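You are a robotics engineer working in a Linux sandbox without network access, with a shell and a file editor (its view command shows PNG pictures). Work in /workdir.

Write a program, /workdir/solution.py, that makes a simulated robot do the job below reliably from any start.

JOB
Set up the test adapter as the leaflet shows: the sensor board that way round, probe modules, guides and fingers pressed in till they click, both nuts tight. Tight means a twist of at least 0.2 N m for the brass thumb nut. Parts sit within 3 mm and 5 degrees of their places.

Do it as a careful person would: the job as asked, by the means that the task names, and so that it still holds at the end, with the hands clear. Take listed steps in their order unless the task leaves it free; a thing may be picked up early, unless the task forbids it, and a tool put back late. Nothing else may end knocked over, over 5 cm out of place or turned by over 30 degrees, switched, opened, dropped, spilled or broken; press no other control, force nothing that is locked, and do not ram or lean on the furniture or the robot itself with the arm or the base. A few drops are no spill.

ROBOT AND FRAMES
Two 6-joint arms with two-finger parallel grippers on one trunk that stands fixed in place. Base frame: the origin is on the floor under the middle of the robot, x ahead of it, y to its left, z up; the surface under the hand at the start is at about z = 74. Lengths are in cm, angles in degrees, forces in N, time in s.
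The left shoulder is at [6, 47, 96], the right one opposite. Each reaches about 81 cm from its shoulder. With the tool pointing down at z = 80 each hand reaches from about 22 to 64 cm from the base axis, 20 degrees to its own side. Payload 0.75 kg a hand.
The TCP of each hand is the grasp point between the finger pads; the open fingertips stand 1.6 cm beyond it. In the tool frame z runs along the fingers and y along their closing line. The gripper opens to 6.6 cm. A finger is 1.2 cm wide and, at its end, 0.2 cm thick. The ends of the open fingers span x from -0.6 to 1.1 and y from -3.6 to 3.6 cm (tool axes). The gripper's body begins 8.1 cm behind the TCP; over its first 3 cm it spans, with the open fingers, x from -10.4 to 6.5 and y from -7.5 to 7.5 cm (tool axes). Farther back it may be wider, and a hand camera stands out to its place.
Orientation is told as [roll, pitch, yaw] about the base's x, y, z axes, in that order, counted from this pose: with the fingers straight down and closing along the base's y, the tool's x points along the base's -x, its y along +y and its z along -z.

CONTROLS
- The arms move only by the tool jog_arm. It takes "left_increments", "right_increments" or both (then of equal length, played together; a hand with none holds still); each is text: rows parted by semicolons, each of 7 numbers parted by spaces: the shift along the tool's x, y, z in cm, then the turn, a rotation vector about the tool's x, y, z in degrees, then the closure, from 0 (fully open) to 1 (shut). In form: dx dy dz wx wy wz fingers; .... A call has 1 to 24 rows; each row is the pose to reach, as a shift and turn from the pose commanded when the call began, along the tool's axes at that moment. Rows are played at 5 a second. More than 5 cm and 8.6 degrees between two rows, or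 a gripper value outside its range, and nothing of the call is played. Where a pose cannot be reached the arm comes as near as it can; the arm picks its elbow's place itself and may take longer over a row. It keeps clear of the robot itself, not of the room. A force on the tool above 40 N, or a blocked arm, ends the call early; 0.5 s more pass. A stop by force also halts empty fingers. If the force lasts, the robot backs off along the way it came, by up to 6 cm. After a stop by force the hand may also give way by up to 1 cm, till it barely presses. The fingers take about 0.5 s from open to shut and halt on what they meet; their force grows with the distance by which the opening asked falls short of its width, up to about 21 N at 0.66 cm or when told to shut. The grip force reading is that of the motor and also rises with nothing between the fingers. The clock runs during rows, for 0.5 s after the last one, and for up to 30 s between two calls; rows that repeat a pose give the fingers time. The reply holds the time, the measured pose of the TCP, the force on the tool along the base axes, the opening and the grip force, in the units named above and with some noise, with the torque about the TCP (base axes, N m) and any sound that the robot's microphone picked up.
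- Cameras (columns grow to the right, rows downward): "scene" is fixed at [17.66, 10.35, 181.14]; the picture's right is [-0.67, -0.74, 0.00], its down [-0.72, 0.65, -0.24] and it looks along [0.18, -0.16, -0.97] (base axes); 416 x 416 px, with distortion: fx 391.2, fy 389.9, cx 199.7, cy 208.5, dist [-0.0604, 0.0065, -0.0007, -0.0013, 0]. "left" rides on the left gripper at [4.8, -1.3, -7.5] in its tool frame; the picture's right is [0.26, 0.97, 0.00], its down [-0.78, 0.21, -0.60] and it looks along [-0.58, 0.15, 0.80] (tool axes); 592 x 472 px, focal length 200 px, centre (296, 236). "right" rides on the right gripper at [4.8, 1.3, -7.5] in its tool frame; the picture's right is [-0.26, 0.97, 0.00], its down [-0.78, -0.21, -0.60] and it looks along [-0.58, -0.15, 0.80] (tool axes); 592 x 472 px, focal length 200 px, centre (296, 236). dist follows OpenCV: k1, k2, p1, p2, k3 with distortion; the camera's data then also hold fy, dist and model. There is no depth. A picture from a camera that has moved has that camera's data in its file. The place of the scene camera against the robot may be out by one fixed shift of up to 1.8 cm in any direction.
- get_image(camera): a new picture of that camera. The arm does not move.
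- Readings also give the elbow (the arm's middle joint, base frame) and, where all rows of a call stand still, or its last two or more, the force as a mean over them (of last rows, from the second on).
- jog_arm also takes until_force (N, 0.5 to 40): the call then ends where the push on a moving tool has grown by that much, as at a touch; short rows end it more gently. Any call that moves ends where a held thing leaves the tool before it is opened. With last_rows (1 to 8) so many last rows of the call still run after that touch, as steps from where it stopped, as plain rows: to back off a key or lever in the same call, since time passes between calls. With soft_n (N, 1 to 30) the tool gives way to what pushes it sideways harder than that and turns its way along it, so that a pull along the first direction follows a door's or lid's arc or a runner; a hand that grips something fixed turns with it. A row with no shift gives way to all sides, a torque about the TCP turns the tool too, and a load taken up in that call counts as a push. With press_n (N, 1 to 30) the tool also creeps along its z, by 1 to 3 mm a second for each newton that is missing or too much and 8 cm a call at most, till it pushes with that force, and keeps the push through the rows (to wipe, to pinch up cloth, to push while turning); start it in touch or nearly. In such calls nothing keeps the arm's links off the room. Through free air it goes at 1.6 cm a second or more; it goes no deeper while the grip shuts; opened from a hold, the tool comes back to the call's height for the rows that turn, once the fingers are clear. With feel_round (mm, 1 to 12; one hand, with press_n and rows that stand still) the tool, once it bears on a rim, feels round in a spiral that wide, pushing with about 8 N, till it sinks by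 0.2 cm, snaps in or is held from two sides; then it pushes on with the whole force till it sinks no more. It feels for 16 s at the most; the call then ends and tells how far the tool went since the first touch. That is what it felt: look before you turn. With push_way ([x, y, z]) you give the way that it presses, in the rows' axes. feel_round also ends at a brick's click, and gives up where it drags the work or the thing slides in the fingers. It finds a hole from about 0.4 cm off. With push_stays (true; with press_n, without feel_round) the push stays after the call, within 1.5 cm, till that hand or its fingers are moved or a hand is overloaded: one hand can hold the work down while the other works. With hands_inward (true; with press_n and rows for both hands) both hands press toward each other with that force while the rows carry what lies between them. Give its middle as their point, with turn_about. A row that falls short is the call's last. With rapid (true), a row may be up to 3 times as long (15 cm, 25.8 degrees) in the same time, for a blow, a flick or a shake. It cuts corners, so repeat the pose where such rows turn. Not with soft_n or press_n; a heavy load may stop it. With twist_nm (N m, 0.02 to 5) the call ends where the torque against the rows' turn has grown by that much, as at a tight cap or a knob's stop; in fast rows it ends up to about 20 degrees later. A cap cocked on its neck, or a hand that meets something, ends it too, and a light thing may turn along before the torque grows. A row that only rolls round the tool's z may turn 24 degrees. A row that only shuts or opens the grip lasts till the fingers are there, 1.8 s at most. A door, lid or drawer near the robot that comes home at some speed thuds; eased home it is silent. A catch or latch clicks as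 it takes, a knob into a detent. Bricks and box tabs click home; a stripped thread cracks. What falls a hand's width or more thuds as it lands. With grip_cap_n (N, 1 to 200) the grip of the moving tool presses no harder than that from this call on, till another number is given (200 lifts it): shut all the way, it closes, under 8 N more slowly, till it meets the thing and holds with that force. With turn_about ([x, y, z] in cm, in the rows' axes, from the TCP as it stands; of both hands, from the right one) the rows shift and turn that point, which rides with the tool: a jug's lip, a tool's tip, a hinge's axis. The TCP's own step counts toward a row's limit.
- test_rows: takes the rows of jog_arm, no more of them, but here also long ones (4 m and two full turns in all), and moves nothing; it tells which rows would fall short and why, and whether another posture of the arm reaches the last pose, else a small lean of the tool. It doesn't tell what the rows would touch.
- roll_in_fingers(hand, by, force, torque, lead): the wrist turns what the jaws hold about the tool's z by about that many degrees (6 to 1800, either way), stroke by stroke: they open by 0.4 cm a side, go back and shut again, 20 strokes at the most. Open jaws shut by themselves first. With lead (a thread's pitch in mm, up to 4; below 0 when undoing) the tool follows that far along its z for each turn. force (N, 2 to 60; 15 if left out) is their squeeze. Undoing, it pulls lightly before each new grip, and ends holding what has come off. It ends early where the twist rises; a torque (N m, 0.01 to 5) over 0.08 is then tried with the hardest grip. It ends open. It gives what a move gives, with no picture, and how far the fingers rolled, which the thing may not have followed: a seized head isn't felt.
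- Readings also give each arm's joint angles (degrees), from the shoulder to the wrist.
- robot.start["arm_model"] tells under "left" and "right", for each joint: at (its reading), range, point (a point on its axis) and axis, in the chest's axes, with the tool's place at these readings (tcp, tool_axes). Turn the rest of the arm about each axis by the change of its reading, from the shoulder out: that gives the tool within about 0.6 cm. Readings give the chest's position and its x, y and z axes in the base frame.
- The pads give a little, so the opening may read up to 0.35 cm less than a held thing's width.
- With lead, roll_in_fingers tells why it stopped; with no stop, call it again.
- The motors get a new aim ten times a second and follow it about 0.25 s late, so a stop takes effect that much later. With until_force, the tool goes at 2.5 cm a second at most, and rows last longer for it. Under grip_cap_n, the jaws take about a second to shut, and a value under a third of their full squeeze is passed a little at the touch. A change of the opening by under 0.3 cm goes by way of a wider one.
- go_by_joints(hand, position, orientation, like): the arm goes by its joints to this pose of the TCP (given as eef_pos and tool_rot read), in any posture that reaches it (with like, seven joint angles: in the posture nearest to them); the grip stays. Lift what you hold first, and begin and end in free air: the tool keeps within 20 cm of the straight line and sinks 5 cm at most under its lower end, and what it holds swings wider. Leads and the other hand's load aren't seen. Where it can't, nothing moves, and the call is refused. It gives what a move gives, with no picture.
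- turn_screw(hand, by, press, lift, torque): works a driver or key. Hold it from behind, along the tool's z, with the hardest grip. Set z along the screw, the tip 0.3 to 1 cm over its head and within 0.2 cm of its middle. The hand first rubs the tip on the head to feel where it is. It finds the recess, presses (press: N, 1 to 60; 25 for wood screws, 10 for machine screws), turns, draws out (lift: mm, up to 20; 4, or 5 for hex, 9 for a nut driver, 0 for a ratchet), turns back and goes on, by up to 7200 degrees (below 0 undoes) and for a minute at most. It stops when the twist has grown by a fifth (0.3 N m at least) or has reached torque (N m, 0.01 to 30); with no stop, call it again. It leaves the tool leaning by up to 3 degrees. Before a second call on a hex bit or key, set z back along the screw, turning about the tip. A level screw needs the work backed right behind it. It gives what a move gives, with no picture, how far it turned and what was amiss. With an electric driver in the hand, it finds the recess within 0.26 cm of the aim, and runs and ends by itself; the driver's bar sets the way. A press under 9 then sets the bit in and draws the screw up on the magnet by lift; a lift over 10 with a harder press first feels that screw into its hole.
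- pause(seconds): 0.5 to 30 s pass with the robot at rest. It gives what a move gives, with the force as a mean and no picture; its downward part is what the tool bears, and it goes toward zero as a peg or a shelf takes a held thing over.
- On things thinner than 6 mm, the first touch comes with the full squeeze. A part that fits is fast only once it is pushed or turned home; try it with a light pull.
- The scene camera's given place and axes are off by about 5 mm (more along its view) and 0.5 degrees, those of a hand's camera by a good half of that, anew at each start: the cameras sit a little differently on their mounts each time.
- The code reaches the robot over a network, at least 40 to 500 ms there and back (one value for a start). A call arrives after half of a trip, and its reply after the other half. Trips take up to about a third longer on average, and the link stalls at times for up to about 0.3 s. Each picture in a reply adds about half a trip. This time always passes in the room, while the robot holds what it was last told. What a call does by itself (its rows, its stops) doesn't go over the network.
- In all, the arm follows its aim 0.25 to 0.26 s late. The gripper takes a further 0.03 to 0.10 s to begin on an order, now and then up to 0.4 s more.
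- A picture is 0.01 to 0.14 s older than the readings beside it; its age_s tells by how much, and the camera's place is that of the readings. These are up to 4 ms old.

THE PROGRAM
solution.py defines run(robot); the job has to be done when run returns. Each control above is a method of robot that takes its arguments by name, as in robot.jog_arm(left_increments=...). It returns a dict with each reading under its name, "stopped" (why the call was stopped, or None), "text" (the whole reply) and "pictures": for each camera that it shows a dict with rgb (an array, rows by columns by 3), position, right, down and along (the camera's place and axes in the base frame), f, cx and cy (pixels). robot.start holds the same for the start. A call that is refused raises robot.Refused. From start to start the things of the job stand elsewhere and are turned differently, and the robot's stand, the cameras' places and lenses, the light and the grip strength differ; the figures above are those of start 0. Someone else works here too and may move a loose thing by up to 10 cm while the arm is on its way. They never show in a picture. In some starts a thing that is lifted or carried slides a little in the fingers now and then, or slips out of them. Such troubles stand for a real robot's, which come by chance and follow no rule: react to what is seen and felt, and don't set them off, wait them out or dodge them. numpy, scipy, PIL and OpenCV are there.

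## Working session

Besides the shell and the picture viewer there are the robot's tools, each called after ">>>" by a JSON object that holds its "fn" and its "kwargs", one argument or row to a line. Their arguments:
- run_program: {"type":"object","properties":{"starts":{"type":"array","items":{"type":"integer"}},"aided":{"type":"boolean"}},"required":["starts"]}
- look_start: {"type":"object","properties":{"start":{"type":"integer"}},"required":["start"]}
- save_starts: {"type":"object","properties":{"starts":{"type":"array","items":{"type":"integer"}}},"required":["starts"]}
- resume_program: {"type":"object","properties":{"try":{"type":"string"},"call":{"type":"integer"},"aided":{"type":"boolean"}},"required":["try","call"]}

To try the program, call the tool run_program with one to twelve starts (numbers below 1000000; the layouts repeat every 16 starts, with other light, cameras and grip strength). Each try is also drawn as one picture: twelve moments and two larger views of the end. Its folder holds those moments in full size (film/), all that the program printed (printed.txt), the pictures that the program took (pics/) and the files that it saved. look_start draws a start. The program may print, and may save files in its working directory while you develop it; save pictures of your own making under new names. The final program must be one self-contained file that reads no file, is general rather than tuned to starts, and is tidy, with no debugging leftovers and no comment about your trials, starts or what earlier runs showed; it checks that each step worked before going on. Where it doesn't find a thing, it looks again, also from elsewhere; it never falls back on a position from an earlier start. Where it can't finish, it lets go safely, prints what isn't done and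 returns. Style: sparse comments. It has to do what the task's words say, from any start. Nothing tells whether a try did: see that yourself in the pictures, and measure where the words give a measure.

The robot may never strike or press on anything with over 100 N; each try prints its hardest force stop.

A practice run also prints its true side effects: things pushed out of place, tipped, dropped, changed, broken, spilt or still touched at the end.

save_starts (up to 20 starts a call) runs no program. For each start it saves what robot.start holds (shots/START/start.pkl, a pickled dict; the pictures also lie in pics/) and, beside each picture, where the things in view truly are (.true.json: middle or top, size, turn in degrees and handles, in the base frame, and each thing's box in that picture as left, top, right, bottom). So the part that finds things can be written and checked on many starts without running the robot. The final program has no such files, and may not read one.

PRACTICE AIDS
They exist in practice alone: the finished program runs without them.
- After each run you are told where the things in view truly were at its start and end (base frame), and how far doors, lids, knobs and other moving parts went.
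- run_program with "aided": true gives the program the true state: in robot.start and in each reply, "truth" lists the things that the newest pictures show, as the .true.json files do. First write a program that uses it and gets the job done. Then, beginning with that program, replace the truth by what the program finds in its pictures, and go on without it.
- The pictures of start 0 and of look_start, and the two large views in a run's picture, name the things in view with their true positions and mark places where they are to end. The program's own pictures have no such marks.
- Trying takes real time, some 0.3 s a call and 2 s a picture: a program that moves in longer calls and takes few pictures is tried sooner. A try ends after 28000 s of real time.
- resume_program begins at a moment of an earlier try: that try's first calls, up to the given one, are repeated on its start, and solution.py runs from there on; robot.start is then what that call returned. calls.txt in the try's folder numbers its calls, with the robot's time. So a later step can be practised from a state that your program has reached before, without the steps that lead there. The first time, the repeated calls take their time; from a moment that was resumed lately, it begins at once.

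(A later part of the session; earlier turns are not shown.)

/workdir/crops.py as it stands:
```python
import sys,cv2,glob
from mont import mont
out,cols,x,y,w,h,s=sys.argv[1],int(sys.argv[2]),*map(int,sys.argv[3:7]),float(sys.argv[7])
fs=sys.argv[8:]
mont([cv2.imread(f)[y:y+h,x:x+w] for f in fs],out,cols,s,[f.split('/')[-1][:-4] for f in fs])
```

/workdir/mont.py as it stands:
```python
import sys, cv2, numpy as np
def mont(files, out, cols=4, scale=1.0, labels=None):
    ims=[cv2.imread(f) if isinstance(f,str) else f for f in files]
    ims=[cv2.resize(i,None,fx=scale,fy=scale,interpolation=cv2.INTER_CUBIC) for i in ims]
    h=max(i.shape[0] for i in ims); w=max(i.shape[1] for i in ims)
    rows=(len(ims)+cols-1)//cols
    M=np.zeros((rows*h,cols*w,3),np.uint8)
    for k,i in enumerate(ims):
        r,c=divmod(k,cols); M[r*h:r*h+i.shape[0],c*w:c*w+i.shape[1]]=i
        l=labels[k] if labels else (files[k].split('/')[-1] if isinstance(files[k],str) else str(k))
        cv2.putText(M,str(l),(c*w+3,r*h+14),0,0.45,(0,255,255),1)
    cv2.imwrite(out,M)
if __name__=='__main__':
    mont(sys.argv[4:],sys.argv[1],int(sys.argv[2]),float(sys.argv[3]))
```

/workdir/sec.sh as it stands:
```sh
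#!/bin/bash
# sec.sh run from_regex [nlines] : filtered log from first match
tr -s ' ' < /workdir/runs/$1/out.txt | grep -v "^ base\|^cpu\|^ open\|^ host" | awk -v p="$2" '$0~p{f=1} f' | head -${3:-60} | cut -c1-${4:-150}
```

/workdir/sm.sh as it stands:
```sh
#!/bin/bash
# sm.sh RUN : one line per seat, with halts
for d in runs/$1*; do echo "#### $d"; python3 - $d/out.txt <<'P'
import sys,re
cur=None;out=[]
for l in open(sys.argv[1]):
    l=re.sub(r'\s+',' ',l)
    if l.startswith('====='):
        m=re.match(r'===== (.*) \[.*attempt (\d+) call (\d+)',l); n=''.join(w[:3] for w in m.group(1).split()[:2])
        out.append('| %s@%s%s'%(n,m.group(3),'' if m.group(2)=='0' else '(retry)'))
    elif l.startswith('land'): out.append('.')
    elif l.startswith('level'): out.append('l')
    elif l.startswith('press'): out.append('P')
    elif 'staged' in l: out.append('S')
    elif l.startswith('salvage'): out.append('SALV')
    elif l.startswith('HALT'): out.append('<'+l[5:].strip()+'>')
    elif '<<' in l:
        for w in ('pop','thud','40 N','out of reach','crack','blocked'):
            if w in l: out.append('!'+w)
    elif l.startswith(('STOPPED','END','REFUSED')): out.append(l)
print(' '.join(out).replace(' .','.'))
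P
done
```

>>> {"fn": "run_program", "kwargs": {
  "starts": [29,31,23,20,22,19,16,21]
}}

```text
start 29: the program ran to its end; ended at 2004 s after 1097 calls; force stops 2, the hardest at 40 N; side effects: none; picture: runs/043_start29/film.png
truly, at the start (base frame, cm): white board carrier middle [47.3, 30.6, 75.8], turned -94.0 degrees; green sensor board middle [56.1, 30.1, 76.0], turned -94.0 degrees; brown bridge bar middle [64.0, 29.6, 75.7], turned -94.0 degrees; short black sleeve middle [46.4, 1.1, 74.9], turned -56.0 degrees; tall silver sleeve middle [46.2, 8.4, 75.5], turned -90.0 degrees; short black sleeve middle [48.1, -3.9, 74.9], turned -117.0 degrees; tall silver sleeve middle [50.1, -12.1, 75.5], turned -126.0 degrees; red probe module middle [34.1, -28.4, 76.1], turned -55.0 degrees; blue probe module middle [39.6, -36.2, 76.1], turned -55.0 degrees; yellow probe module middle [38.8, -25.0, 76.1], turned -55.0 degrees; yellow probe module middle [41.6, -28.9, 76.1], turned -55.0 degrees; red probe module middle [36.9, -32.3, 76.1], turned -55.0 degrees; blue probe module middle [42.4, -40.1, 76.1], turned -55.0 degrees; black board guide middle [44.4, -32.8, 75.7], turned -55.0 degrees; brass thumb nut middle [63.6, -37.7, 74.7], turned -86.0 degrees; black board guide middle [47.1, -36.8, 75.7], turned -55.0 degrees
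truly, at the end (base frame, cm): white board carrier middle [58.5, -4.1, 78.6], turned -90.0 degrees; green sensor board middle [58.6, -4.2, 79.6], turned -90.0 degrees; brown bridge bar middle [58.5, -4.2, 82.3], turned -90.0 degrees; tall silver sleeve middle [58.5, 5.3, 80.3], turned -89.0 degrees; black board guide middle [58.5, 2.7, 79.3], turned -91.0 degrees; brass thumb nut middle [58.5, 5.3, 83.5], turned -77.0 degrees; brass thumb nut middle [58.5, -13.7, 83.5], turned -99.0 degrees; white pressure finger middle [58.5, 0.0, 81.6], turned -54.0 degrees; white pressure finger middle [58.5, -8.4, 81.6], turned -33.0 degrees; orange pressure finger middle [58.5, -4.2, 82.3], turned -54.0 degrees; deep black tote middle [21.0, -86.9, 95.9], turned -90.0 degrees; parts holder middle [40.6, -32.5, 74.6], turned -55.0 degrees
nut: the right arm was stopped on its way
nut: the right arm was stopped on its way
nut: the right arm was stopped on its way

start 31: the program ran to its end; ended at 61 s after 27 calls; force stops 0; side effects: none; picture: runs/043_start31/film.png
truly, at the start (base frame, cm): white board carrier middle [40.6, 30.4, 75.8], turned -127.0 degrees; green sensor board middle [47.6, 25.1, 76.0], turned -127.0 degrees; brown bridge bar middle [54.0, 20.3, 75.7], turned -127.0 degrees; short black sleeve middle [42.7, -1.6, 74.9], turned -112.0 degrees; tall silver sleeve middle [41.9, 4.4, 75.5], turned -59.0 degrees; short black sleeve middle [46.6, -5.8, 74.9], turned -118.0 degrees; tall silver sleeve middle [50.9, -3.2, 75.5], turned -83.0 degrees; red probe module middle [47.2, -19.2, 76.1], turned -122.0 degrees; blue probe module middle [42.2, -27.4, 76.1], turned -122.0 degrees; yellow probe module middle [52.2, -22.3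, 76.1], turned -122.0 degrees; yellow probe module middle [49.6, -26.4, 76.1], turned -122.0 degrees; red probe module middle [44.7, -23.3, 76.1], turned -122.0 degrees; blue probe module middle [39.7, -31.5, 76.1], turned -122.0 degrees; black board guide middle [47.1, -30.5, 75.7], turned -122.0 degrees; brass thumb nut middle [67.0, -40.6, 74.7], turned -102.0 degrees; black board guide middle [44.6, -34.5, 75.7], turned -122.0 degrees
truly, at the end (base frame, cm): white board carrier middle [40.6, 30.4, 75.8], turned -127.0 degrees; green sensor board middle [47.6, 25.1, 76.0], turned -127.0 degrees; brown bridge bar middle [54.0, 20.3, 75.7], turned -127.0 degrees; short black sleeve middle [42.7, -1.6, 74.9], turned -112.0 degrees; tall silver sleeve middle [41.9, 4.4, 75.5], turned -59.0 degrees; short black sleeve middle [46.6, -5.8, 74.9], turned -118.0 degrees; tall silver sleeve middle [50.9, -3.2, 75.5], turned -83.0 degrees; red probe module middle [47.2, -19.2, 76.1], turned -122.0 degrees; blue probe module middle [42.2, -27.4, 76.1], turned -122.0 degrees; yellow probe module middle [52.2, -22.3, 76.1], turned -122.0 degrees; yellow probe module middle [49.6, -26.4, 76.1], turned -122.0 degrees; red probe module middle [44.7, -23.3, 76.1], turned -122.0 degrees; blue probe module middle [39.7, -31.5, 76.1], turned -122.0 degrees; black board guide middle [47.1, -30.5, 75.7], turned -122.0 degrees; brass thumb nut middle [67.0, -40.6, 74.7], turned -102.0 degrees; black board guide middle [44.6, -34.5, 75.7], turned -122.0 degrees
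STOPPED the left camera cannot make out the base plate

start 23: the program ran to its end; ended at 1573 s after 852 calls; force stops 0; side effects: none; picture: runs/043_start23/film.png
truly, at the start (base frame, cm): white board carrier middle [59.2, 24.3, 75.8], turned -57.0 degrees; green sensor board middle [66.6, 29.2, 76.0], turned -57.0 degrees; brown bridge bar middle [73.2, 33.5, 75.7], turned -57.0 degrees; short black sleeve middle [49.4, -11.4, 74.9], turned -115.0 degrees; tall silver sleeve middle [42.0, -9.0, 75.5], turned -129.0 degrees; short black sleeve middle [49.2, 5.7, 74.9], turned -91.0 degrees; tall silver sleeve middle [48.4, -18.0, 75.5], turned -55.0 degrees; red probe module middle [46.9, -23.5, 76.1], turned -127.0 degrees; blue probe module middle [41.2, -31.2, 76.1], turned -127.0 degrees; yellow probe module middle [51.6, -26.9, 76.1], turned -127.0 degrees; yellow probe module middle [48.7, -30.8, 76.1], turned -127.0 degrees; red probe module middle [44.1, -27.3, 76.1], turned -127.0 degrees; blue probe module middle [38.3, -35.0, 76.1], turned -127.0 degrees; black board guide middle [45.8, -34.6, 75.7], turned -127.0 degrees; brass thumb nut middle [58.8, -27.4, 74.7], turned -125.0 degrees; black board guide middle [43.0, -38.5, 75.7], turned -127.0 degrees
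truly, at the end (base frame, cm): white board carrier middle [58.5, -4.2, 78.6], turned -90.0 degrees; green sensor board middle [58.5, -4.2, 79.6], turned -90.0 degrees; brown bridge bar middle [58.5, -4.2, 82.3], turned -90.0 degrees; tall silver sleeve middle [58.5, 5.3, 80.3], turned -117.0 degrees; black board guide middle [58.5, 2.7, 79.3], turned -90.0 degrees; brass thumb nut middle [58.5, 5.3, 83.5], turned -44.0 degrees; brass thumb nut middle [58.5, -13.7, 83.5], turned -58.0 degrees; white pressure finger middle [58.5, 0.0, 81.6], turned -74.0 degrees; white pressure finger middle [58.5, -8.4, 81.6], turned -73.0 degrees; orange pressure finger middle [58.5, -4.2, 82.4], turned -70.0 degrees; deep black tote middle [21.0, -86.9, 95.9], turned -90.0 degrees; parts holder middle [45.1, -31.0, 74.6], turned -124.0 degrees
nut: the nut does not get tight

start 20: the program ran to its end; ended at 368 s after 196 calls; force stops 0; side effects: none; picture: runs/043_start20/film.png
truly, at the start (base frame, cm): white board carrier middle [50.3, 26.3, 75.8], turned -98.0 degrees; green sensor board middle [59.1, 25.2, 76.0], turned -98.0 degrees; brown bridge bar middle [66.9, 24.1, 75.7], turned -98.0 degrees; short black sleeve middle [46.4, 4.3, 74.9], turned -74.0 degrees; tall silver sleeve middle [57.6, 12.0, 75.5], turned -126.0 degrees; short black sleeve middle [50.5, -8.8, 74.9], turned -120.0 degrees; tall silver sleeve middle [43.8, -13.9, 75.5], turned -85.0 degrees; red probe module middle [41.9, -20.2, 76.1], turned -118.0 degrees; blue probe module middle [37.4, -28.6, 76.1], turned -118.0 degrees; yellow probe module middle [47.0, -23.0, 76.1], turned -118.0 degrees; yellow probe module middle [44.7, -27.2, 76.1], turned -118.0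 degrees; red probe module middle [39.6, -24.4, 76.1], turned -118.0 degrees; blue probe module middle [35.1, -32.9, 76.1], turned -118.0 degrees; black board guide middle [42.5, -31.4, 75.7], turned -118.0 degrees; brass thumb nut middle [58.3, -29.0, 74.7], turned -77.0 degrees; black board guide middle [40.2, -35.6, 75.7], turned -118.0 degrees
truly, at the end (base frame, cm): white board carrier middle [50.3, 26.3, 75.8], turned -98.0 degrees; green sensor board middle [59.1, 25.2, 76.0], turned -98.0 degrees; brown bridge bar middle [66.9, 24.1, 75.7], turned -98.0 degrees; short black sleeve middle [46.4, 4.3, 74.9], turned -74.0 degrees; tall silver sleeve middle [57.6, 12.0, 75.5], turned -126.0 degrees; short black sleeve middle [50.5, -8.8, 74.9], turned -120.0 degrees; tall silver sleeve middle [43.8, -13.9, 75.5], turned -85.0 degrees; red probe module middle [58.6, 0.5, 77.2], turned -89.0 degrees; blue probe module middle [38.0, -10.4, 75.3], turned 96.0 degrees; yellow probe module middle [47.0, -23.0, 76.1], turned -118.0 degrees; yellow probe module middle [44.7, -27.2, 76.1], turned -118.0 degrees; red probe module middle [39.6, -24.5, 76.1], turned -118.0 degrees; blue probe module middle [35.1, -32.9, 76.1], turned -118.0 degrees; black board guide middle [42.4, -31.5, 75.7], turned -118.0 degrees; brass thumb nut middle [58.3, -29.0, 74.7], turned -77.0 degrees; black board guide middle [40.2, -35.7, 75.7], turned -118.0 degrees
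blue probe module: the right arm was stopped on its way
blue probe module: the blue probe module has turned too far in the fingers
blue probe module: the blue probe module does not click
blue probe module: the blue probe module has turned too far in the fingers
blue probe module: the blue probe module needs another grip
STOPPED the blue probe module could not be fitted

start 22: the program ran to its end; ended at 2057 s after 1037 calls; force stops 2, the hardest at 40 N; side effects: none; picture: runs/043_start22/film.png
truly, at the start (base frame, cm): white board carrier middle [54.4, 28.7, 75.8], turned -88.0 degrees; green sensor board middle [63.2, 29.1, 76.0], turned -88.0 degrees; brown bridge bar middle [71.1, 29.4, 75.7], turned -88.0 degrees; short black sleeve middle [43.3, 1.5, 74.9], turned -115.0 degrees; tall silver sleeve middle [48.4, 6.7, 75.5], turned -58.0 degrees; short black sleeve middle [50.4, -2.1, 74.9], turned -51.0 degrees; tall silver sleeve middle [39.5, -4.7, 75.5], turned -86.0 degrees; red probe module middle [44.0, -22.3, 76.1], turned -73.0 degrees; blue probe module middle [46.7, -31.5, 76.1], turned -73.0 degrees; yellow probe module middle [49.5, -20.6, 76.1], turned -73.0 degrees; yellow probe module middle [50.9, -25.2, 76.1], turned -73.0 degrees; red probe module middle [45.3, -26.9, 76.1], turned -73.0 degrees; blue probe module middle [48.1, -36.1, 76.1], turned -73.0 degrees; black board guide middle [52.3, -29.8, 75.7], turned -73.0 degrees; brass thumb nut middle [73.4, -33.7, 74.7], turned -104.0 degrees; black board guide middle [53.6, -34.4, 75.7], turned -73.0 degrees
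truly, at the end (base frame, cm): white board carrier middle [58.5, -4.2, 78.6], turned -90.0 degrees; green sensor board middle [58.5, -4.2, 79.6], turned -90.0 degrees; brown bridge bar middle [58.5, -4.2, 82.3], turned 90.0 degrees; tall silver sleeve middle [58.5, 5.3, 80.3], turned -48.0 degrees; black board guide middle [58.5, 2.7, 79.3], turned -91.0 degrees; brass thumb nut middle [58.5, 5.3, 83.5], turned -121.0 degrees; brass thumb nut middle [58.5, -13.7, 83.5], turned -87.0 degrees; white pressure finger middle [58.5, 0.0, 81.6], turned -101.0 degrees; white pressure finger middle [58.5, -8.4, 81.6], turned -91.0 degrees; orange pressure finger middle [58.5, -4.2, 82.3], turned -100.0 degrees; deep black tote middle [21.0, -86.9, 95.9], turned -90.0 degrees; parts holder middle [48.8, -28.6, 74.6], turned -71.0 degrees
nut: the right arm was stopped on its way
nut: the right arm was stopped on its way
nut: the nut does not get tight

start 19: the program ran to its end; ended at 1668 s after 860 calls; force stops 0; side effects: none; picture: runs/043_start19/film.png
truly, at the start (base frame, cm): white board carrier middle [47.9, 32.5, 75.8], turned -107.0 degrees; green sensor board middle [56.3, 29.9, 76.0], turned -107.0 degrees; brown bridge bar middle [63.9, 27.6, 75.7], turned -107.0 degrees; short black sleeve middle [42.8, -10.3, 74.9], turned -90.0 degrees; tall silver sleeve middle [50.6, -0.1, 75.5], turned -89.0 degrees; short black sleeve middle [44.1, -3.5, 74.9], turned -127.0 degrees; tall silver sleeve middle [39.4, -6.0, 75.5], turned -61.0 degrees; red probe module middle [45.5, -27.3, 76.1], turned -94.0 degrees; blue probe module middle [44.8, -36.9, 76.1], turned -94.0 degrees; yellow probe module middle [51.2, -27.7, 76.1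], turned -94.0 degrees; yellow probe module middle [50.9, -32.5, 76.1], turned -94.0 degrees; red probe module middle [45.1, -32.1, 76.1], turned -94.0 degrees; blue probe module middle [44.4, -41.6, 76.1], turned -94.0 degrees; black board guide middle [50.6, -37.3, 75.7], turned -94.0 degrees; brass thumb nut middle [70.6, -35.9, 74.7], turned -65.0 degrees; black board guide middle [50.2, -42.0, 75.7], turned -94.0 degrees
truly, at the end (base frame, cm): white board carrier middle [58.6, -4.2, 78.6], turned -90.0 degrees; green sensor board middle [58.6, -4.2, 79.6], turned -90.0 degrees; brown bridge bar middle [58.5, -4.2, 82.3], turned -90.0 degrees; tall silver sleeve middle [58.5, 5.3, 80.3], turned -81.0 degrees; black board guide middle [58.6, 2.7, 79.3], turned -91.0 degrees; brass thumb nut middle [58.5, 5.3, 83.5], turned -99.0 degrees; brass thumb nut middle [58.5, -13.7, 83.5], turned -65.0 degrees; white pressure finger middle [58.6, 0.0, 81.6], turned -54.0 degrees; white pressure finger middle [58.5, -8.4, 81.6], turned -54.0 degrees; orange pressure finger middle [58.5, -4.2, 82.3], turned -54.0 degrees; deep black tote middle [21.0, -86.9, 95.9], turned -90.0 degrees; parts holder middle [47.6, -34.9, 74.6], turned -93.0 degrees
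tall sleeve: the grip on the tall sleeve went wrong

start 16: the program ran to its end; ended at 1395 s after 825 calls; force stops 0; side effects: none; picture: runs/043_start16/film.png
truly, at the start (base frame, cm): white board carrier middle [38.7, 26.1, 75.8], turned -106.0 degrees; green sensor board middle [47.1, 23.7, 76.0], turned -106.0 degrees; brown bridge bar middle [54.7, 21.5, 75.7], turned -106.0 degrees; short black sleeve middle [43.7, -11.7, 74.9], turned -129.0 degrees; tall silver sleeve middle [43.5, -0.1, 75.5], turned -101.0 degrees; short black sleeve middle [50.0, 2.5, 74.9], turned -61.0 degrees; tall silver sleeve middle [39.8, -7.6, 75.5], turned -73.0 degrees; red probe module middle [46.1, -18.8, 76.1], turned -107.0 degrees; blue probe module middle [43.3, -28.0, 76.1], turned -107.0 degrees; yellow probe module middle [51.6, -20.5, 76.1], turned -107.0 degrees; yellow probe module middle [50.2, -25.1, 76.1], turned -107.0 degrees; red probe module middle [44.7, -23.4, 76.1], turned -107.0 degrees; blue probe module middle [41.9, -32.6, 76.1], turned -107.0 degrees; black board guide middle [48.9, -29.7, 75.7], turned -107.0 degrees; brass thumb nut middle [62.6, -40.3, 74.7], turned -94.0 degrees; black board guide middle [47.5, -34.3, 75.7], turned -107.0 degrees
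truly, at the end (base frame, cm): white board carrier middle [58.5, -4.2, 78.6], turned -90.0 degrees; green sensor board middle [58.5, -4.1, 79.6], turned -90.0 degrees; brown bridge bar middle [58.5, -4.2, 82.3], turned -90.0 degrees; tall silver sleeve middle [58.5, 5.2, 80.3], turned -101.0 degrees; short black sleeve middle [58.5, 5.3, 77.1], turned -58.0 degrees; yellow probe module middle [58.5, -3.3, 77.2], turned -91.0 degrees; yellow probe module middle [58.5, -5.2, 77.2], turned -91.0 degrees; brass thumb nut middle [58.5, -13.7, 83.5], turned -169.0 degrees; brass thumb nut middle [70.1, -35.4, 74.7], turned -105.0 degrees; white pressure finger middle [64.0, -22.1, 77.1], turned -105.0 degrees; white pressure finger middle [62.8, -26.5, 77.1], turned -105.0 degrees; orange pressure finger middle [61.6, -30.8, 77.8], turned -105.0 degrees; deep black tote middle [21.0, -86.9, 95.9], turned -90.0 degrees
guide: the guide does not sit right
nut: the right arm was stopped on its way
nut: the right arm was stopped on its way
nut: the right arm was stopped on its way
nut: the right arm was stopped on its way
nut: the right arm was stopped on its way
STOPPED the nut could not be fitted

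start 21: the program ran to its end; ended at 1760 s after 933 calls; force stops 0; side effects: none; picture: runs/043_start21/film.png
truly, at the start (base frame, cm): white board carrier middle [42.9, 24.2, 75.8], turned -97.0 degrees; green sensor board middle [51.7, 23.2, 76.0], turned -97.0 degrees; brown bridge bar middle [59.5, 22.2, 75.7], turned -97.0 degrees; short black sleeve middle [49.5, 0.9, 74.9], turned -66.0 degrees; tall silver sleeve middle [51.5, 9.3, 75.5], turned -123.0 degrees; short black sleeve middle [45.2, -0.1, 74.9], turned -88.0 degrees; tall silver sleeve middle [46.7, -13.0, 75.5], turned -58.0 degrees; red probe module middle [43.8, -21.7, 76.1], turned -119.0 degrees; blue probe module middle [39.1, -30.1, 76.1], turned -119.0 degrees; yellow probe module middle [48.9, -24.5, 76.1], turned -119.0 degrees; yellow probe module middle [46.5, -28.7, 76.1], turned -119.0 degrees; red probe module middle [41.5, -25.9, 76.1], turned -119.0 degrees; blue probe module middle [36.8, -34.3, 76.1], turned -119.0 degrees; black board guide middle [44.2, -32.9, 75.7], turned -119.0 degrees; brass thumb nut middle [67.5, -37.2, 74.7], turned -120.0 degrees; black board guide middle [41.8, -37.1, 75.7], turned -119.0 degrees
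truly, at the end (base frame, cm): white board carrier middle [58.5, -4.2, 78.6], turned -90.0 degrees; green sensor board middle [58.5, -4.1, 79.6], turned -90.0 degrees; brown bridge bar middle [58.5, -4.2, 82.3], turned -90.0 degrees; tall silver sleeve middle [58.5, 5.3, 80.3], turned -123.0 degrees; black board guide middle [58.5, 2.7, 79.3], turned -90.0 degrees; brass thumb nut middle [58.5, 5.3, 83.5], turned -163.0 degrees; brass thumb nut middle [58.5, -13.7, 83.5], turned -68.0 degrees; white pressure finger middle [58.5, 0.0, 81.6], turned -91.0 degrees; white pressure finger middle [58.5, -8.4, 81.6], turned -77.0 degrees; orange pressure finger middle [58.5, -4.2, 82.3], turned -53.0 degrees; deep black tote middle [21.0, -86.9, 95.9], turned -90.0 degrees; parts holder middle [43.1, -29.6, 74.6], turned -117.0 degrees
```

```bash
cd /workdir && ./sm.sh 043 | cut -c1-900
```

```text
#### runs/043_start16
| redpro@30. | blupro@65. | yelpro@101. | yelpro@126. | redpro@159. | blupro@191. | shosle@224. | shosle@249. | car@277. l | gui@312. | gui@338 S. !pop <the guide does not sit right> | gui@380(retry). | senboa@407. | talsle@436. | talsle@460. | bar@486 S. l | nut@530. <the right arm was stopped on its way> | nut@603(retry) <the right arm was stopped on its way> | nut@675(retry) <the right arm was stopped on its way> | nut@702(retry) <the right arm was stopped on its way> | nut@791(retry) <the right arm was stopped on its way> STOPPED the nut could not be fitted  END calls 825 
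#### runs/043_start19
| redpro@25. | blupro@54. | yelpro@88. | yelpro@115. | redpro@146. | blupro@178. | shosle@211. | shosle@236. | car@266. l | gui@301. | gui@335 S. | senboa@380. | talsle@404. | talsle@432 <the grip on the tall sleeve went wrong> | talsle@444(retry). | bar@478 S. l | nut@523. | nut@642. | whifin@777. | orafin@808. | whifin@834. END calls 860 
#### runs/043_start20
| redpro@34. | blupro@60 <the right arm was stopped on its way> | blupro@70(retry) <the blue probe module has turned too far in the fingers> | blupro@97(retry).. <the blue probe module does not click> | blupro@150(retry) <the blue probe module has turned too far in the fingers> | blupro@173(retry) S <the blue probe module needs another grip> STOPPED the blue probe module could not be fitted  END calls 196 
#### runs/043_start21
| redpro@28. | blupro@58. | yelpro@98. | yelpro@133. | redpro@169. | blupro@207. | shosle@242. | shosle@269. | car@301. l | gui@328. | gui@357 S. | senboa@400. !pop | secgui@430 P | talsle@444. | talsle@474. | bar@501. l | nut@530. | nut@675. | whifin@850. | orafin@874. | whifin@906. END calls 933 
#### runs/043_start22
| redpro@25. | blupro@59. | yelpro@90. | yelpro@117. | redpro@150. | blupro@179. | shosle@207. | shosle@233. | car@268. l | gui@295. | gui@323 S. | senboa@366. | talsle@389. | talsle@415. | bar@442 S. l | nut@492. !40 N <the right arm was stopped on its way> | nut@607(retry) !40 N <the right arm was stopped on its way> | nut@633(retry) <the nut does not get tight> | nut@766(retry) | nut@797. | whifin@961. | orafin@985. | whifin@1012. END calls 1037 
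#### runs/043_start23
| redpro@34. | blupro@62. | yelpro@98. | yelpro@130. | redpro@167. | blupro@202. | shosle@234. | shosle@257. | car@283. l | gui@311. | gui@339 S. | senboa@383. | talsle@407. | talsle@433. | bar@463. l | nut@495. | nut@627. <the nut does not get tight> | nut@699(retry) | whifin@760. | orafin@789. | whifin@824. END calls 852 
#### runs/043_start29
| redpro@25. | blupro@51. | yelpro@81. | yelpro@110. | redpro@143. | blupro@173. | shosle@204. | shosle@228. | car@256. l | gui@291. | gui@317 S. | senboa@360. | talsle@381... | talsle@425.. | bar@459 S. l | nut@510. !40 N <the right arm was stopped on its way> | nut@625(retry) !40 N <the right arm was stopped on its way> | nut@684(retry) | nut@779 !out of reach <the right arm was stopped on its way> | nut@791(retry). | whifin@975... | orafin@1034. | whifin@1065. END calls 1097 
#### runs/043_start31
STOPPED the left camera cannot make out the base plate  END calls 27 
```

```bash
cd /workdir; tr -s ' ' < runs/043_start31/out.txt | cut -c1-200; ls runs/043_start31/pics | head -30
```

```text
go left [ 24. 56. 100.] floor 81.0 least 1.00 wanted 0.90 21
go left [ 24. 56. 100.] floor 0.0 least 1.00 wanted 0.90 3
go right [ 24. -56. 100.] floor 81.0 least 1.00 wanted 0.90 11
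go right [ 24. -56. 100.] floor 0.0 least 1.00 wanted 0.90 3
found base [40.24 30.96 76.2 ] -35.1
go left [33.74 40.96 92.2 ] floor 81.0 least 1.00 wanted 0.90 9
calib left True 0 [ 0. 0. 0. 0. 0. 0. -0.3 -0.47 0.28 0.07 -0.06 0.27] [ 40.24 30.96 76.2 -35.1 ]
go left [35.74 34.96 90.2 ] floor 81.0 least 1.00 wanted 0.90 22
calib left True 0 [ 0. 0. 0. 0. 0. 0. -0.3 -0.47 0.28 0.07 -0.06 0.27] [ 40.24 30.96 76.2 -35.1 ]
go left [38.74 42.96 88.2 ] floor 81.0 least 1.00 wanted 0.90 38
calib left True 0 [ 0. 0. 0. 0. 0. 0. -0.3 -0.47 0.28 0.07 -0.06 0.27] [ 40.24 30.96 76.2 -35.1 ]
go left [33.74 40.96 92.2 ] floor 81.0 least 1.00 wanted 0.90 20
calib left True 0 [ 0. 0. 0. 0. 0. 0. -0.3 -0.47 0.28 0.07 -0.06 0.27] [ 40.24 30.96 76.2 -35.1 ]
go left [35.74 34.96 90.2 ] floor 81.0 least 1.00 wanted 0.90 22
calib left True 0 [ 0. 0. 0. 0. 0. 0. -0.3 -0.47 0.28 0.07 -0.06 0.27] [ 40.24 30.96 76.2 -35.1 ]
go left [38.74 42.96 88.2 ] floor 81.0 least 1.00 wanted 0.90 38
calib left True 0 [ 0. 0. 0. 0. 0. 0. -0.3 -0.47 0.28 0.07 -0.06 0.27] [ 40.24 30.96 76.2 -35.1 ]
STOPPED the left camera cannot make out the base plate
go left [ 24. 56. 100.] floor 81.0 least 1.00 wanted 0.90 23
END calls 27
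000_left.json
000_left.png
000_right.json
000_right.png
000_scene.json
000_scene.png
009_scene.json
009_scene.png
010_scene.json
010_scene.png
011_scene.json
011_scene.png
013_left.json
013_left.png
016_left.json
016_left.png
020_left.json
020_left.png
023_left.json
023_left.png
026_left.json
026_left.png
030_left.json
030_left.png
```

```bash
cd /workdir && ./sec.sh 043_start16 "===== nut" 130 230 | grep -v "^go\|hover"
```

```text
===== nut [ 0. -9.5 6.6] attempt 0 call 530
plan nut direct 0.65 ('right', 0, 19)
sight nut share 0.81 n 42 tint 0.97 [ 0.98 1.03 0.02 -0. -0.01 0.01] #102
sight nut share 0.79 n 43 tint 0.92 [-0.01 -0.05 0.02 -0. -0. -0. ] #103
grip 2.48 of 2.50 [-0. -0.1 0.03 0.05 -0.24 -0.35]
 held 0.84 0.84 n 39 [-0.03 -0. -0.03 -0. -0.54 0. ] 2.48 #104
 held 0.81 0.81 n 38 [-0.03 0. -0.04 0.01 -1.67 -0. ] 2.48 #105
land (0, 0) [ 0.07 -0.04 -0.3 ] 2.9 [ 0.04 -0.04 0.43]
 push 4 0 [-0.02 -0.04 -0.68] 0.4
 held 0.85 0.85 n 39 [-0.02 0. -0.04 0. -1.41 -0. ] 2.48 #106
 seen [-0.08 -0. -0.69] lean 0.6
 lower 0.80 [-0.03 -0. 0.78 -0.04 0.02 -0.02] [17.3, 10.4, -0.4]
 release 3.90 3.88
examine ['0.58', '0.89', '0.90'] 48 tint 0.89 [-0.07 0.03 0.91 -0.57 -0.94 -0. ] [] #107
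tighten right 19 87.33713911841025 -22.66286088158975
stroke 0 h 0.88 share 0.11 #108
False
False
False
stroke 3 h 0.74 share 0.85 3
False
False
False
stroke 6 h 0.63 share 0.70 6
False
False
False
stroke 9 h 0.50 share 0.22 #109
False
False
False
stroke 12 h 0.30 share 0.81 3
False
stroke 13 h 0.33 share 0.64 4
 tw [-0.07 -0.05 -0.02 -0.09 -0.05 -0.01 -0.01 0.07] peak 0.05 2.3
 << 603 jog_arm stopped in row 7 (right hand): the held thing left the tool; the commanded pose is now the measured one stopped in row 7 (right hand): the held thing left the tool; the commanded pose is now the measured one
HALT the right arm was stopped on its way
===== nut [ 0. -9.5 6.6] attempt 1 call 603
examine ['0.74', '0.76', '0.75'] 35 tint 0.78 [ 0.04 0.02 0.18 -0.71 -0.7 -0. ] [] #110
tighten right 19 87.3340748333193 -22.665925166680694
stroke 0 h 0.18 share 0.13 #111
 tw [ 0.03 -0.03 -0.05 0. -0.09 -0.04 -0.06 0.06] peak 0.10 2.5
stroke 1 h 0.18 share 0.17 1
 tw [-0.03 -0.02 0.03 0. -0.11 -0.08 -0.04 0.09] peak 0.12 2.34
stroke 2 h 0.28 share 0.72 2
 tw [ 0.02 -0.03 -0.05 -0.01 -0.04 -0.04 0.03 0. ] peak 0.06 2.49
stroke 3 h 0.26 share 0.75 3
False
stroke 4 h 0.20 share 0.75 4
 tw [-0.01 -0.01 0.02 0.02 0.03 -0.04 -0.06 0.1 ] peak 0.11 2.47
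stroke 5 h 0.18 share 0.71 5
 tw [ 0.01 -0. -0.01 -0.02 0.03 0.11 0.24 0.48] peak 0.48 2.33
stroke 6 h 0.12 share 0.70 6
 << 675 jog_arm stopped in row 1 (right hand): the held thing left the tool; the commanded pose is now the measured one stopped in row 1 (right hand): the held thing left the tool; the commanded pose is now the measured one
HALT the right arm was stopped on its way
===== nut [ 0. -9.5 6.6] attempt 2 call 675
examine ['0.79', '0.80'] 49 tint 0.78 [-0.06 0.01 0.15 -0.5 -1. -0. ] [] #112
tighten right 19 87.33061862177053 -22.66938137822948
stroke 0 h 0.10 share 0.74 #113
 tw [ 0.1 -0.13 0.38 0.21 0.01 0.45 0.29 0.05] peak 0.30 2.48
stroke 1 h -0.35 share 0.58 1
 << 702 jog_arm stopped in row 2 (right hand): the held thing left the tool; the commanded pose is now the measured one stopped in row 2 (right hand): the held thing left the tool; the commanded pose is now the measured one
HALT the right arm was stopped on its way
===== nut [ 0. -9.5 6.6] attempt 3 call 702
examine ['0.82', '0.84'] 50 tint 0.78 [-0.06 0.01 0.17 -0.31 -1.11 -0. ] [] #114
tighten right 19 87.33054375084768 -22.66945624915231
stroke 0 h -0.48 share 0.67 #115
 tw [0.28 0.22 0.29 0.3 0.04 0.12 0.31 0.44] peak 0.16 2.31
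stroke 1 h -0.04 share 0.58 1
 tw [ 0.32 0.33 0.1 0.06 0.39 0.14 -0.11 0.42] peak 0.14 2.38
stroke 2 h -0.08 share 0.18 2
 tw [0.4 0.29 0. 0.12 0.41 0.16 0.22 0.17] peak 0.16 2.31
stroke 3 h 0.11 share 0.75 3
 tw [ 0.36 0.31 0.11 0.08 0.38 0.18 -0.07 0.49] peak 0.24 2.38
stroke 4 h 0.09 share 0.73 4
 tw [0.32 0.3 0.04 0.11 0.42 0.08 0.29 0.21] peak 0.17 2.33
stroke 5 h 0.14 share 0.74 5
 tw [0.48 0.31 0.18 0.04 0.27 0.08 0.29 0.08] peak 0.23 2.34
stroke 6 h 0.09 share 0.66 6
 tw [ 0.38 0.31 -0. 0.16 0.43 0.03 -0.12 0.37] peak 0.18 2.4
stroke 7 h 0.09 share 0.74 7
 << 791 jog_arm stopped in row 2 (right hand): the held thing left the tool; the commanded pose is now the measured one stopped in row 2 (right hand): the held thing left the tool; the commanded pose is now the measured one
HALT the right arm was stopped on its way
===== nut [ 0. -9.5 6.6] attempt 4 call 791
examine ['0.74', '0.76'] 45 tint 0.69 [-0.04 0.02 0.18 -0.54 -1.15 -0. ] [] #116
tighten right 19 87.32660677176267 -22.673393228237323
stroke 0 h 0.17 share 0.18 #117
 tw [ 0.4 0.25 0.07 0.15 0.42 0.1 0.29 -0.13] peak 0.22 1.83
stroke 1 h 0.17 share 0.13 1
 << 821 jog_arm stopped in row 2 (right hand): the held thing left the tool; the commanded pose is now the measured one stopped in row 2 (right hand): the held thing left the tool; the commanded pose is now the measured one
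HALT the right arm was stopped on its way
STOPPED the nut could not be fitted
END calls 825
```

```bash
cd /workdir && for r in 22 29 23; do echo "#### $r"; ./sec.sh 043_start$r "===== nut" 400 130 | grep -v "^go\|hover\|False\|held [0-9]\|sight\|plan\|grip\|push\|seen\|release\|lower" | awk '/===== white/{exit} 1' | sed 's/stopped in row/stop/; s/the force on the tool passed its limit at/F/' | cut -c1-100 | paste -sd' ' | sed 's/stroke/\nS/g; s/=====/\n=====/g' | grep -v "^S [0-9]* h [01].[4-9][0-9] share 0.[5-9][0-9] [#0-9]* *$" | head -60; done
```

```text
#### 22

===== nut [ 0. -9.5 6.6] attempt 0 call 492 land (0, 0) [-0.06 -0.04 -0.83] 1.3 [-0.12 0.13 -0.03] examine ['0.54', '0.87', '0.89'] 48 tint 0.89 [-0.08 0.01 0.93 -0.43 -0.92 -0. ] [] #99 tighten right 15 82.61413526067577 -17.38586473932424 
S 18 h 0.30 share 0.76 #102 
S 19 h 0.28 share 0.74 1  tw [-0.04 -0.03 -0.03 -0.06 -0.03 -0.05 -0.01 0.05] peak 0.06 2.31 
S 21 h 0.22 share 0.71 3  tw [-0.02 0.02 -0.05 -0.03 -0.02 0.04 -0. 0.03] peak 0.05 2.32 
S 22 h 0.21 share 0.71 4  tw [-0.03 -0.03 -0.01 -0.05 -0.01 0. 0.03 -0.03] peak 0.04 2.33 
S 23 h 0.17 share 0.71 5  tw [ 0.01 -0.05 -0.03 0.02 0.07 0.13 0.28 0.33] peak 0.34 2.39 
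S 24 h 0.15 share 0.74 6  << 607 jog_arm stop 2 (right hand): F 40 N (the readings are from after the sto HALT the right arm was stopped on its way 
===== nut [ 0. -9.5 6.6] attempt 1 call 607 examine ['0.77', '0.80'] 50 tint 0.67 [-0.05 -0.04 0.15 0.14 -1.03 -0. ] [] #103 tighten right 15 82.61186019092526 -17.38813980907475 
S 0 h 0.05 share 0.74 #104  tw [ 0.34 0.13 -0.06 0.25 0.28 0.09 -0.08 0.4 ] peak 0.21 2.36 
S 1 h 0.11 share 0.69 1  << 633 jog_arm stop 2 (right hand): F 40 N (the readings are from after the sto HALT the right arm was stopped on its way 
===== nut [ 0. -9.5 6.6] attempt 2 call 633 examine ['0.79', '0.82'] 51 tint 0.67 [-0.05 -0.04 0.15 0.18 -1.19 0. ] [] #105 tighten right 15 82.61141095256512 -17.388589047434877 
S 0 h 0.06 share 0.76 #106  tw [ 0.36 0.15 0.01 0.21 0.32 0.14 -0.01 0.44] peak 0.26 2.36 
S 1 h 0.12 share 0.74 1  tw [ 0.38 0.22 0.05 0.13 0.3 0.17 -0. 0.43] peak 0.25 2.34 
S 2 h 0.14 share 0.70 2  tw [ 0.37 0.2 0.03 0.03 0.32 0.14 -0. 0.34] peak 0.19 2.35 
S 3 h 0.14 share 0.72 3  tw [ 0.4 0.23 -0.03 0.04 0.33 0.18 0.04 0.34] peak 0.21 2.35 
S 4 h 0.15 share 0.75 4  tw [ 0.41 0.24 0.03 -0.04 0.32 0.19 0.01 0.24] peak 0.21 2.35 
S 5 h 0.15 share 0.74 5  tw [ 0.44 0.22 0.08 -0.04 0.33 0.17 0.04 0.24] peak 0.24 2.34 
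S 6 h 0.14 share 0.74 6  tw [ 0.36 0.24 0.07 -0.09 0.36 0.21 0.05 0.19] peak 0.17 2.34 
S 7 h 0.13 share 0.74 7  tw [ 0.36 0.27 0.06 -0.09 0.38 0.19 0.02 0.17] peak 0.19 2.32 
S 8 h 0.15 share 0.77 8  tw [ 0.3 0.3 0.1 -0.04 0.38 0.2 0.08 0.15] peak 0.19 2.38 
S 9 h 0.14 share 0.72 #107  tw [ 0.3 0.25 0.07 -0.05 0.42 0.2 0.08 0.11] peak 0.23 2.33 
S 10 h 0.15 share 0.74 1  tw [ 0.24 0.27 0.12 -0.06 0.35 0.26 0.06 0.14] peak 0.16 2.35 
S 11 h 0.14 share 0.72 2  tw [ 0.21 0.26 0.1 -0.07 0.39 0.22 0.05 0.12] peak 0.19 2.32 
S 12 h 0.15 share 0.73 3 HALT the nut does not get tight 
===== nut [ 0. -9.5 6.6] attempt 3 call 766 examine ['0.70', '0.74'] 45 tint 0.75 [-0.02 -0.05 0.15 0.73 -0.82 0. ] [] #108 tighten right 15 82.60998363986216 -17.390016360137835 
S 0 h 0.06 share 0.75 #109  tw [ 0.18 0.26 0.14 -0.07 0.45 0.24 0.06 0.05] peak 0.29 2.32 
S 1 h 0.12 share 0.70 1  tw [ 0.17 0.27 0.15 -0.08 0.48 0.25 0.05 0.05] peak 0.32 2.34 CHECKPOINT s15 call 797 t 1549.3 
===== nut [0. 9.5 6.6] attempt 0 call 797 land (0, 0) [ 0.01 0.02 -0.38] 2.4 [ 0.28 0.15 -0.19] examine ['0.86', '0.88', '0.88'] 51 tint 1.00 [ 0.05 -0. 0.74 -0.48 -0.84 0. ] [] #114 tighten left 27 -3.34551228729557 -73.34551228729558 
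S 21 h 0.35 share 0.82 3 
S 24 h 0.27 share 0.83 6 
S 25 h 0.22 share 0.83 7  tw [-0.03 -0.05 -0.09 -0.06 -0.13 -0.05] peak 0.04 2.29 
S 26 h 0.21 share 0.84 8  tw [ 0. -0.02 -0.07 -0.05 -0.08 -0.04] peak 0.06 2.51 
S 27 h 0.18 share 0.83 #118  tw [-0.03 0.02 -0.08 -0.06 -0.07 -0.04] peak 0.08 2.31 
S 28 h 0.15 share 0.81 1  tw [-0.08 -0.08 -0.02 -0.07 -0.06 -0.01] peak 0.06 2.48 
S 29 h 0.14 share 0.85 2  tw [-0.09 -0.01 -0.07 -0.05 -0.03 -0.04] peak 0.05 2.31 
S 30 h 0.11 share 0.83 3  tw [-0.06 -0.04 -0.1 -0.07 -0.06 0. ] peak 0.06 2.48 
S 31 h 0.09 share 0.85 4  tw [-0.1 -0.12 -0.06 -0.03 -0.08 -0.03] peak 0.03 2.32 
S 32 h 0.08 share 0.81 5  tw [ 0.14 -0.09 0.14 0.27 0.29 0.15] peak 0.34 2.49 
S 33 h 0.07 share 0.84 6  tw [ 0.35 0.21 0.01 -0.04 0.23 0.17] peak 0.40 2.5 CHECKPOINT s16 call 961 t 1916.6
#### 29

===== nut [ 0. -9.5 6.6] attempt 0 call 510 land (0, 0) [ 0.03 -0.04 -0.73] 3.1 [0.25 0.09 0.21] examine ['0.58', '0.89', '0.90'] 49 tint 0.90 [-0.07 0.02 0.9 -0.48 -1.48 -0. ] [] #104 tighten right 15 87.64734796591095 -22.352652034089047 
S 15 h 0.30 share 0.67 6 
S 16 h 0.26 share 0.64 7  tw [-0.01 -0.04 -0. 0.01 -0.03 -0.02 -0.01 0.01] peak 0.02 2.32 
S 17 h 0.21 share 0.63 8  tw [-0.04 -0.03 0.01 -0.06 -0. 0.04 0.04 0. ] peak 0.05 2.48 
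S 18 h 0.16 share 0.65 #107  tw [-0. -0.02 -0.07 -0.05 -0.02 -0.05 -0.01 0.08] peak 0.09 2.32 
S 19 h 0.14 share 0.67 1  tw [ 0.08 -0.01 0.14 0.26 0.52 0.38 0.04 0.21] peak 0.53 2.25 
S 20 h 0.11 share 0.65 2  << 625 jog_arm stop 2 (right hand): F 40 N (the readings are from after the sto HALT the right arm was stopped on its way 
===== nut [ 0. -9.5 6.6] attempt 1 call 625 examine ['0.81', '0.82'] 53 tint 0.69 [-0.05 -0.01 0.11 0.57 -1.51 -0. ] [] #108 tighten right 15 87.64208401735816 -22.357915982641842 
S 0 h 0.07 share 0.61 #109  tw [-0.01 0.52 0.29 0.01 0.31 0.37 0.07 0.02] peak 0.34 2.32 
S 1 h 0.11 share 0.62 1  tw [-0.03 0.44 0.29 0.02 0.24 0.33 0.14 -0.05] peak 0.25 2.36 
S 2 h 0.10 share 0.62 2  tw [-0.02 0.38 0.27 0.06 0.22 0.39 0.15 -0.11] peak 0.21 2.34 
S 3 h 0.10 share 0.62 3  tw [-0.01 0.41 0.3 0.06 0.1 0.43 -0.01 0.23] peak 0.24 2.26 
S 4 h 0.12 share 0.66 4  << 684 jog_arm stop 2 (right hand): F 40 N (the readings are from after the sto HALT the right arm was stopped on its way 
===== nut [ 0. -9.5 6.6] attempt 2 call 684 examine ['0.74', '0.75'] 47 tint 0.81 [-0.03 -0.01 0.06 0.33 -1.27 -0. ] [] #110 tighten right 15 87.64148393519332 -22.35851606480668 
S 0 h 0.06 share 0.60 #111  tw [ 0. 0.29 0.36 0.11 0.06 0.38 0.17 -0.08] peak 0.24 2.38 
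S 1 h 0.10 share 0.55 1  tw [ 0.07 0.27 0.34 0.1 -0.02 0.38 0.18 -0.04] peak 0.25 2.38 
S 2 h 0.08 share 0.56 2  tw [ 0.02 0.26 0.35 0.16 -0.05 0.42 0.18 -0.06] peak 0.26 2.38 
S 3 h 0.08 share 0.53 3  tw [ 0.06 0.22 0.34 0.1 -0.02 0.41 0.18 -0.06] peak 0.25 2.41 
S 4 h 0.09 share 0.64 4  tw [ 0.06 0.16 0.35 0.15 -0.1 0.41 0.19 -0.04] peak 0.25 2.41 
S 5 h 0.08 share 0.55 5  tw [ 0.04 0.15 0.35 0.19 -0.11 0.46 0.24 -0.01] peak 0.30 2.4 
S 6 h 0.10 share 0.60 6  tw [ 0.1 0.15 0.39 0.15 -0.09 0.37 0.2 0.02] peak 0.23 2.4 
S 7 h 0.09 share 0.61 7  tw [ 0.07 0.14 0.37 0.19 -0.1 0.44 0.25 -0.01] peak 0.29 2.44 CHECKPOINT s15 call 779 t 1424.1 
===== nut [0. 9.5 6.6] attempt 0 call 779  << 791 jog_arm None right hand out of reach, approached as far as the arm can: row 11 (row 11: the  HALT the right arm was stopped on its way 
===== nut [0. 9.5 6.6] attempt 1 call 791 put [ 0.11 0.01 0.06 -0.15 -0. 0.35] [-2.8, -3.4, 7.5] land (0, 0) [-0.05 0.02 -0.44] 2.3 [-0.03 0.19 0.02] examine ['0.83', '0.88', '0.89'] 54 tint 1.00 [-0.05 -0.01 0.86 0.97 -0.68 0. ] [] #121 tighten left 27 -3.4727010937819642 -73.47270109378196 
S 19 h 0.37 share 0.86 1  tw [-0.03 -0.07 -0.08 -0.02 -0.12 -0.01] peak 0.08 2.45 
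S 20 h 0.36 share 0.86 2  tw [-0.05 -0.03 -0.04 -0.06 -0.06 0.02] peak 0.10 2.33 
S 21 h 0.33 share 0.84 3 
S 24 h 0.25 share 0.85 6  tw [-0.04 -0.01 -0.07 -0.02 -0.12 -0.07] peak 0.06 2.48 
S 25 h 0.24 share 0.86 7  tw [-0.02 -0.14 -0.12 -0.08 -0.09 0.03] peak 0.10 2.3 
S 26 h 0.21 share 0.85 8  tw [-0.07 -0.08 -0.1 -0.08 -0.12 -0.02] peak 0.06 2.45 
S 27 h 0.17 share 0.83 #125  tw [-0.09 -0.02 -0.06 -0.01 -0.07 -0.01] peak 0.06 2.32 
S 28 h 0.17 share 0.87 1  tw [ 0.07 -0.06 -0.14 -0.02 -0.09 -0.05] peak 0.14 2.45 
S 29 h 0.13 share 0.86 2  tw [-0.08 -0.07 -0.05 -0.06 0.03 -0.09] peak 0.10 2.33 
S 30 h 0.13 share 0.85 3  tw [-0.02 -0.1 -0.07 -0.03 -0.07 -0.03] peak 0.05 2.45 
S 31 h 0.09 share 0.87 4  tw [0.05 0.04 0.11 0.28 0.37 0.2 ] peak 0.43 2.47 
S 32 h 0.08 share 0.85 5  tw [ 0.41 0.26 0.02 -0.08 0.41 0.25] peak 0.48 2.49 CHECKPOINT s16 call 975 t 1804.2
#### 23

===== nut [ 0. -9.5 6.6] attempt 0 call 495 land (0, 0) [-0.04 -0.05 -0.69] 2.5 [-0.03 0.13 -0.03] examine ['0.56', '0.90', '0.91'] 53 tint 0.89 [-0.09 -0.01 0.96 0.06 -0.92 -0. ] [] #103 tighten right 15 87.99394016905231 -22.0060598309477 
S 12 h 0.38 share 0.69 3 
S 15 h 0.27 share 0.69 6  tw [ 0.03 -0.03 -0.04 -0.06 -0.07 0. -0.05 0.01] peak 0.04 2.49 
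S 16 h 0.23 share 0.64 7  tw [-0.02 -0. -0.05 0.02 0.02 -0.04 -0.03 -0.04] peak 0.04 2.37 
S 17 h 0.20 share 0.68 8  tw [-0.02 0.03 0.02 -0.02 -0.04 -0.02 -0.02 -0. ] peak 0.05 2.49 
S 18 h 0.15 share 0.61 #106  tw [-0.01 -0.01 -0.03 0.01 -0.03 -0.04 -0.03 0.04] peak 0.06 2.32 
S 19 h 0.12 share 0.71 1  tw [-0.02 0.06 -0.06 0.08 0.18 0.32 0.17 0.01] peak 0.33 2.44 
S 20 h 0.09 share 0.67 2  tw [ 0.09 -0.04 0.35 0.38 -0.18 0.15 0.25 -0.04] peak 0.39 2.34 CHECKPOINT s15 call 627 t 1121.8 
===== nut [0. 9.5 6.6] attempt 0 call 627 land (0, 0) [ 0.01 -0.07 -0.44] 4.0 [0.17 0.28 0.03] examine ['0.84', '0.87', '0.88'] 53 tint 0.91 [ 0.04 -0.02 0.76 -0.24 -0.82 -0. ] [] #112 tighten left 27 1.3158844276184567 -78.68411557238154 
S 0 h 0.76 share 0.18 #113 
S 6 h 0.66 share 0.20 6 
S 9 h 0.57 share 0.19 #114 
S 12 h 0.49 share 0.22 3 
S 15 h 0.94 share 0.64 6 HALT the nut does not get tight 
===== nut [0. 9.5 6.6] attempt 1 call 699 examine ['0.86', '0.85', '0.84'] 61 tint 0.89 [ 0.13 -0.22 0.48 1.15 0.12 -0. ] [] #115 tighten left 27 1.3150975321897533 -78.68490246781025 
S 0 h 0.48 share 0.15 #116 
S 7 h 0.15 share 0.85 7  tw [-0.07 -0.07 -0.05 -0.03 -0.04 -0.06] peak 0.02 2.35 
S 8 h 0.33 share 0.86 8  tw [-0.06 -0.04 -0.09 -0.1 -0.08 -0.02] peak 0.04 2.31 
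S 9 h 0.25 share 0.85 #117 
S 10 h 0.07 share 0.85 1  tw [-0.11 0.29 0.14 -0.01 0.08 0.24] peak 0.33 2.45 
S 11 h 0.19 share 0.85 2  tw [-0.08 0.27 0.14 0.02 0.01 0.18] peak 0.31 2.41 CHECKPOINT s16 call 760 t 1425.8
```

```bash
cd /workdir && python3 crops.py v/a.png 3 380 130 440 400 1 runs/043_start16/s/{107,108,109,111,115,116}*.jpg
```

```text
(no output)
```

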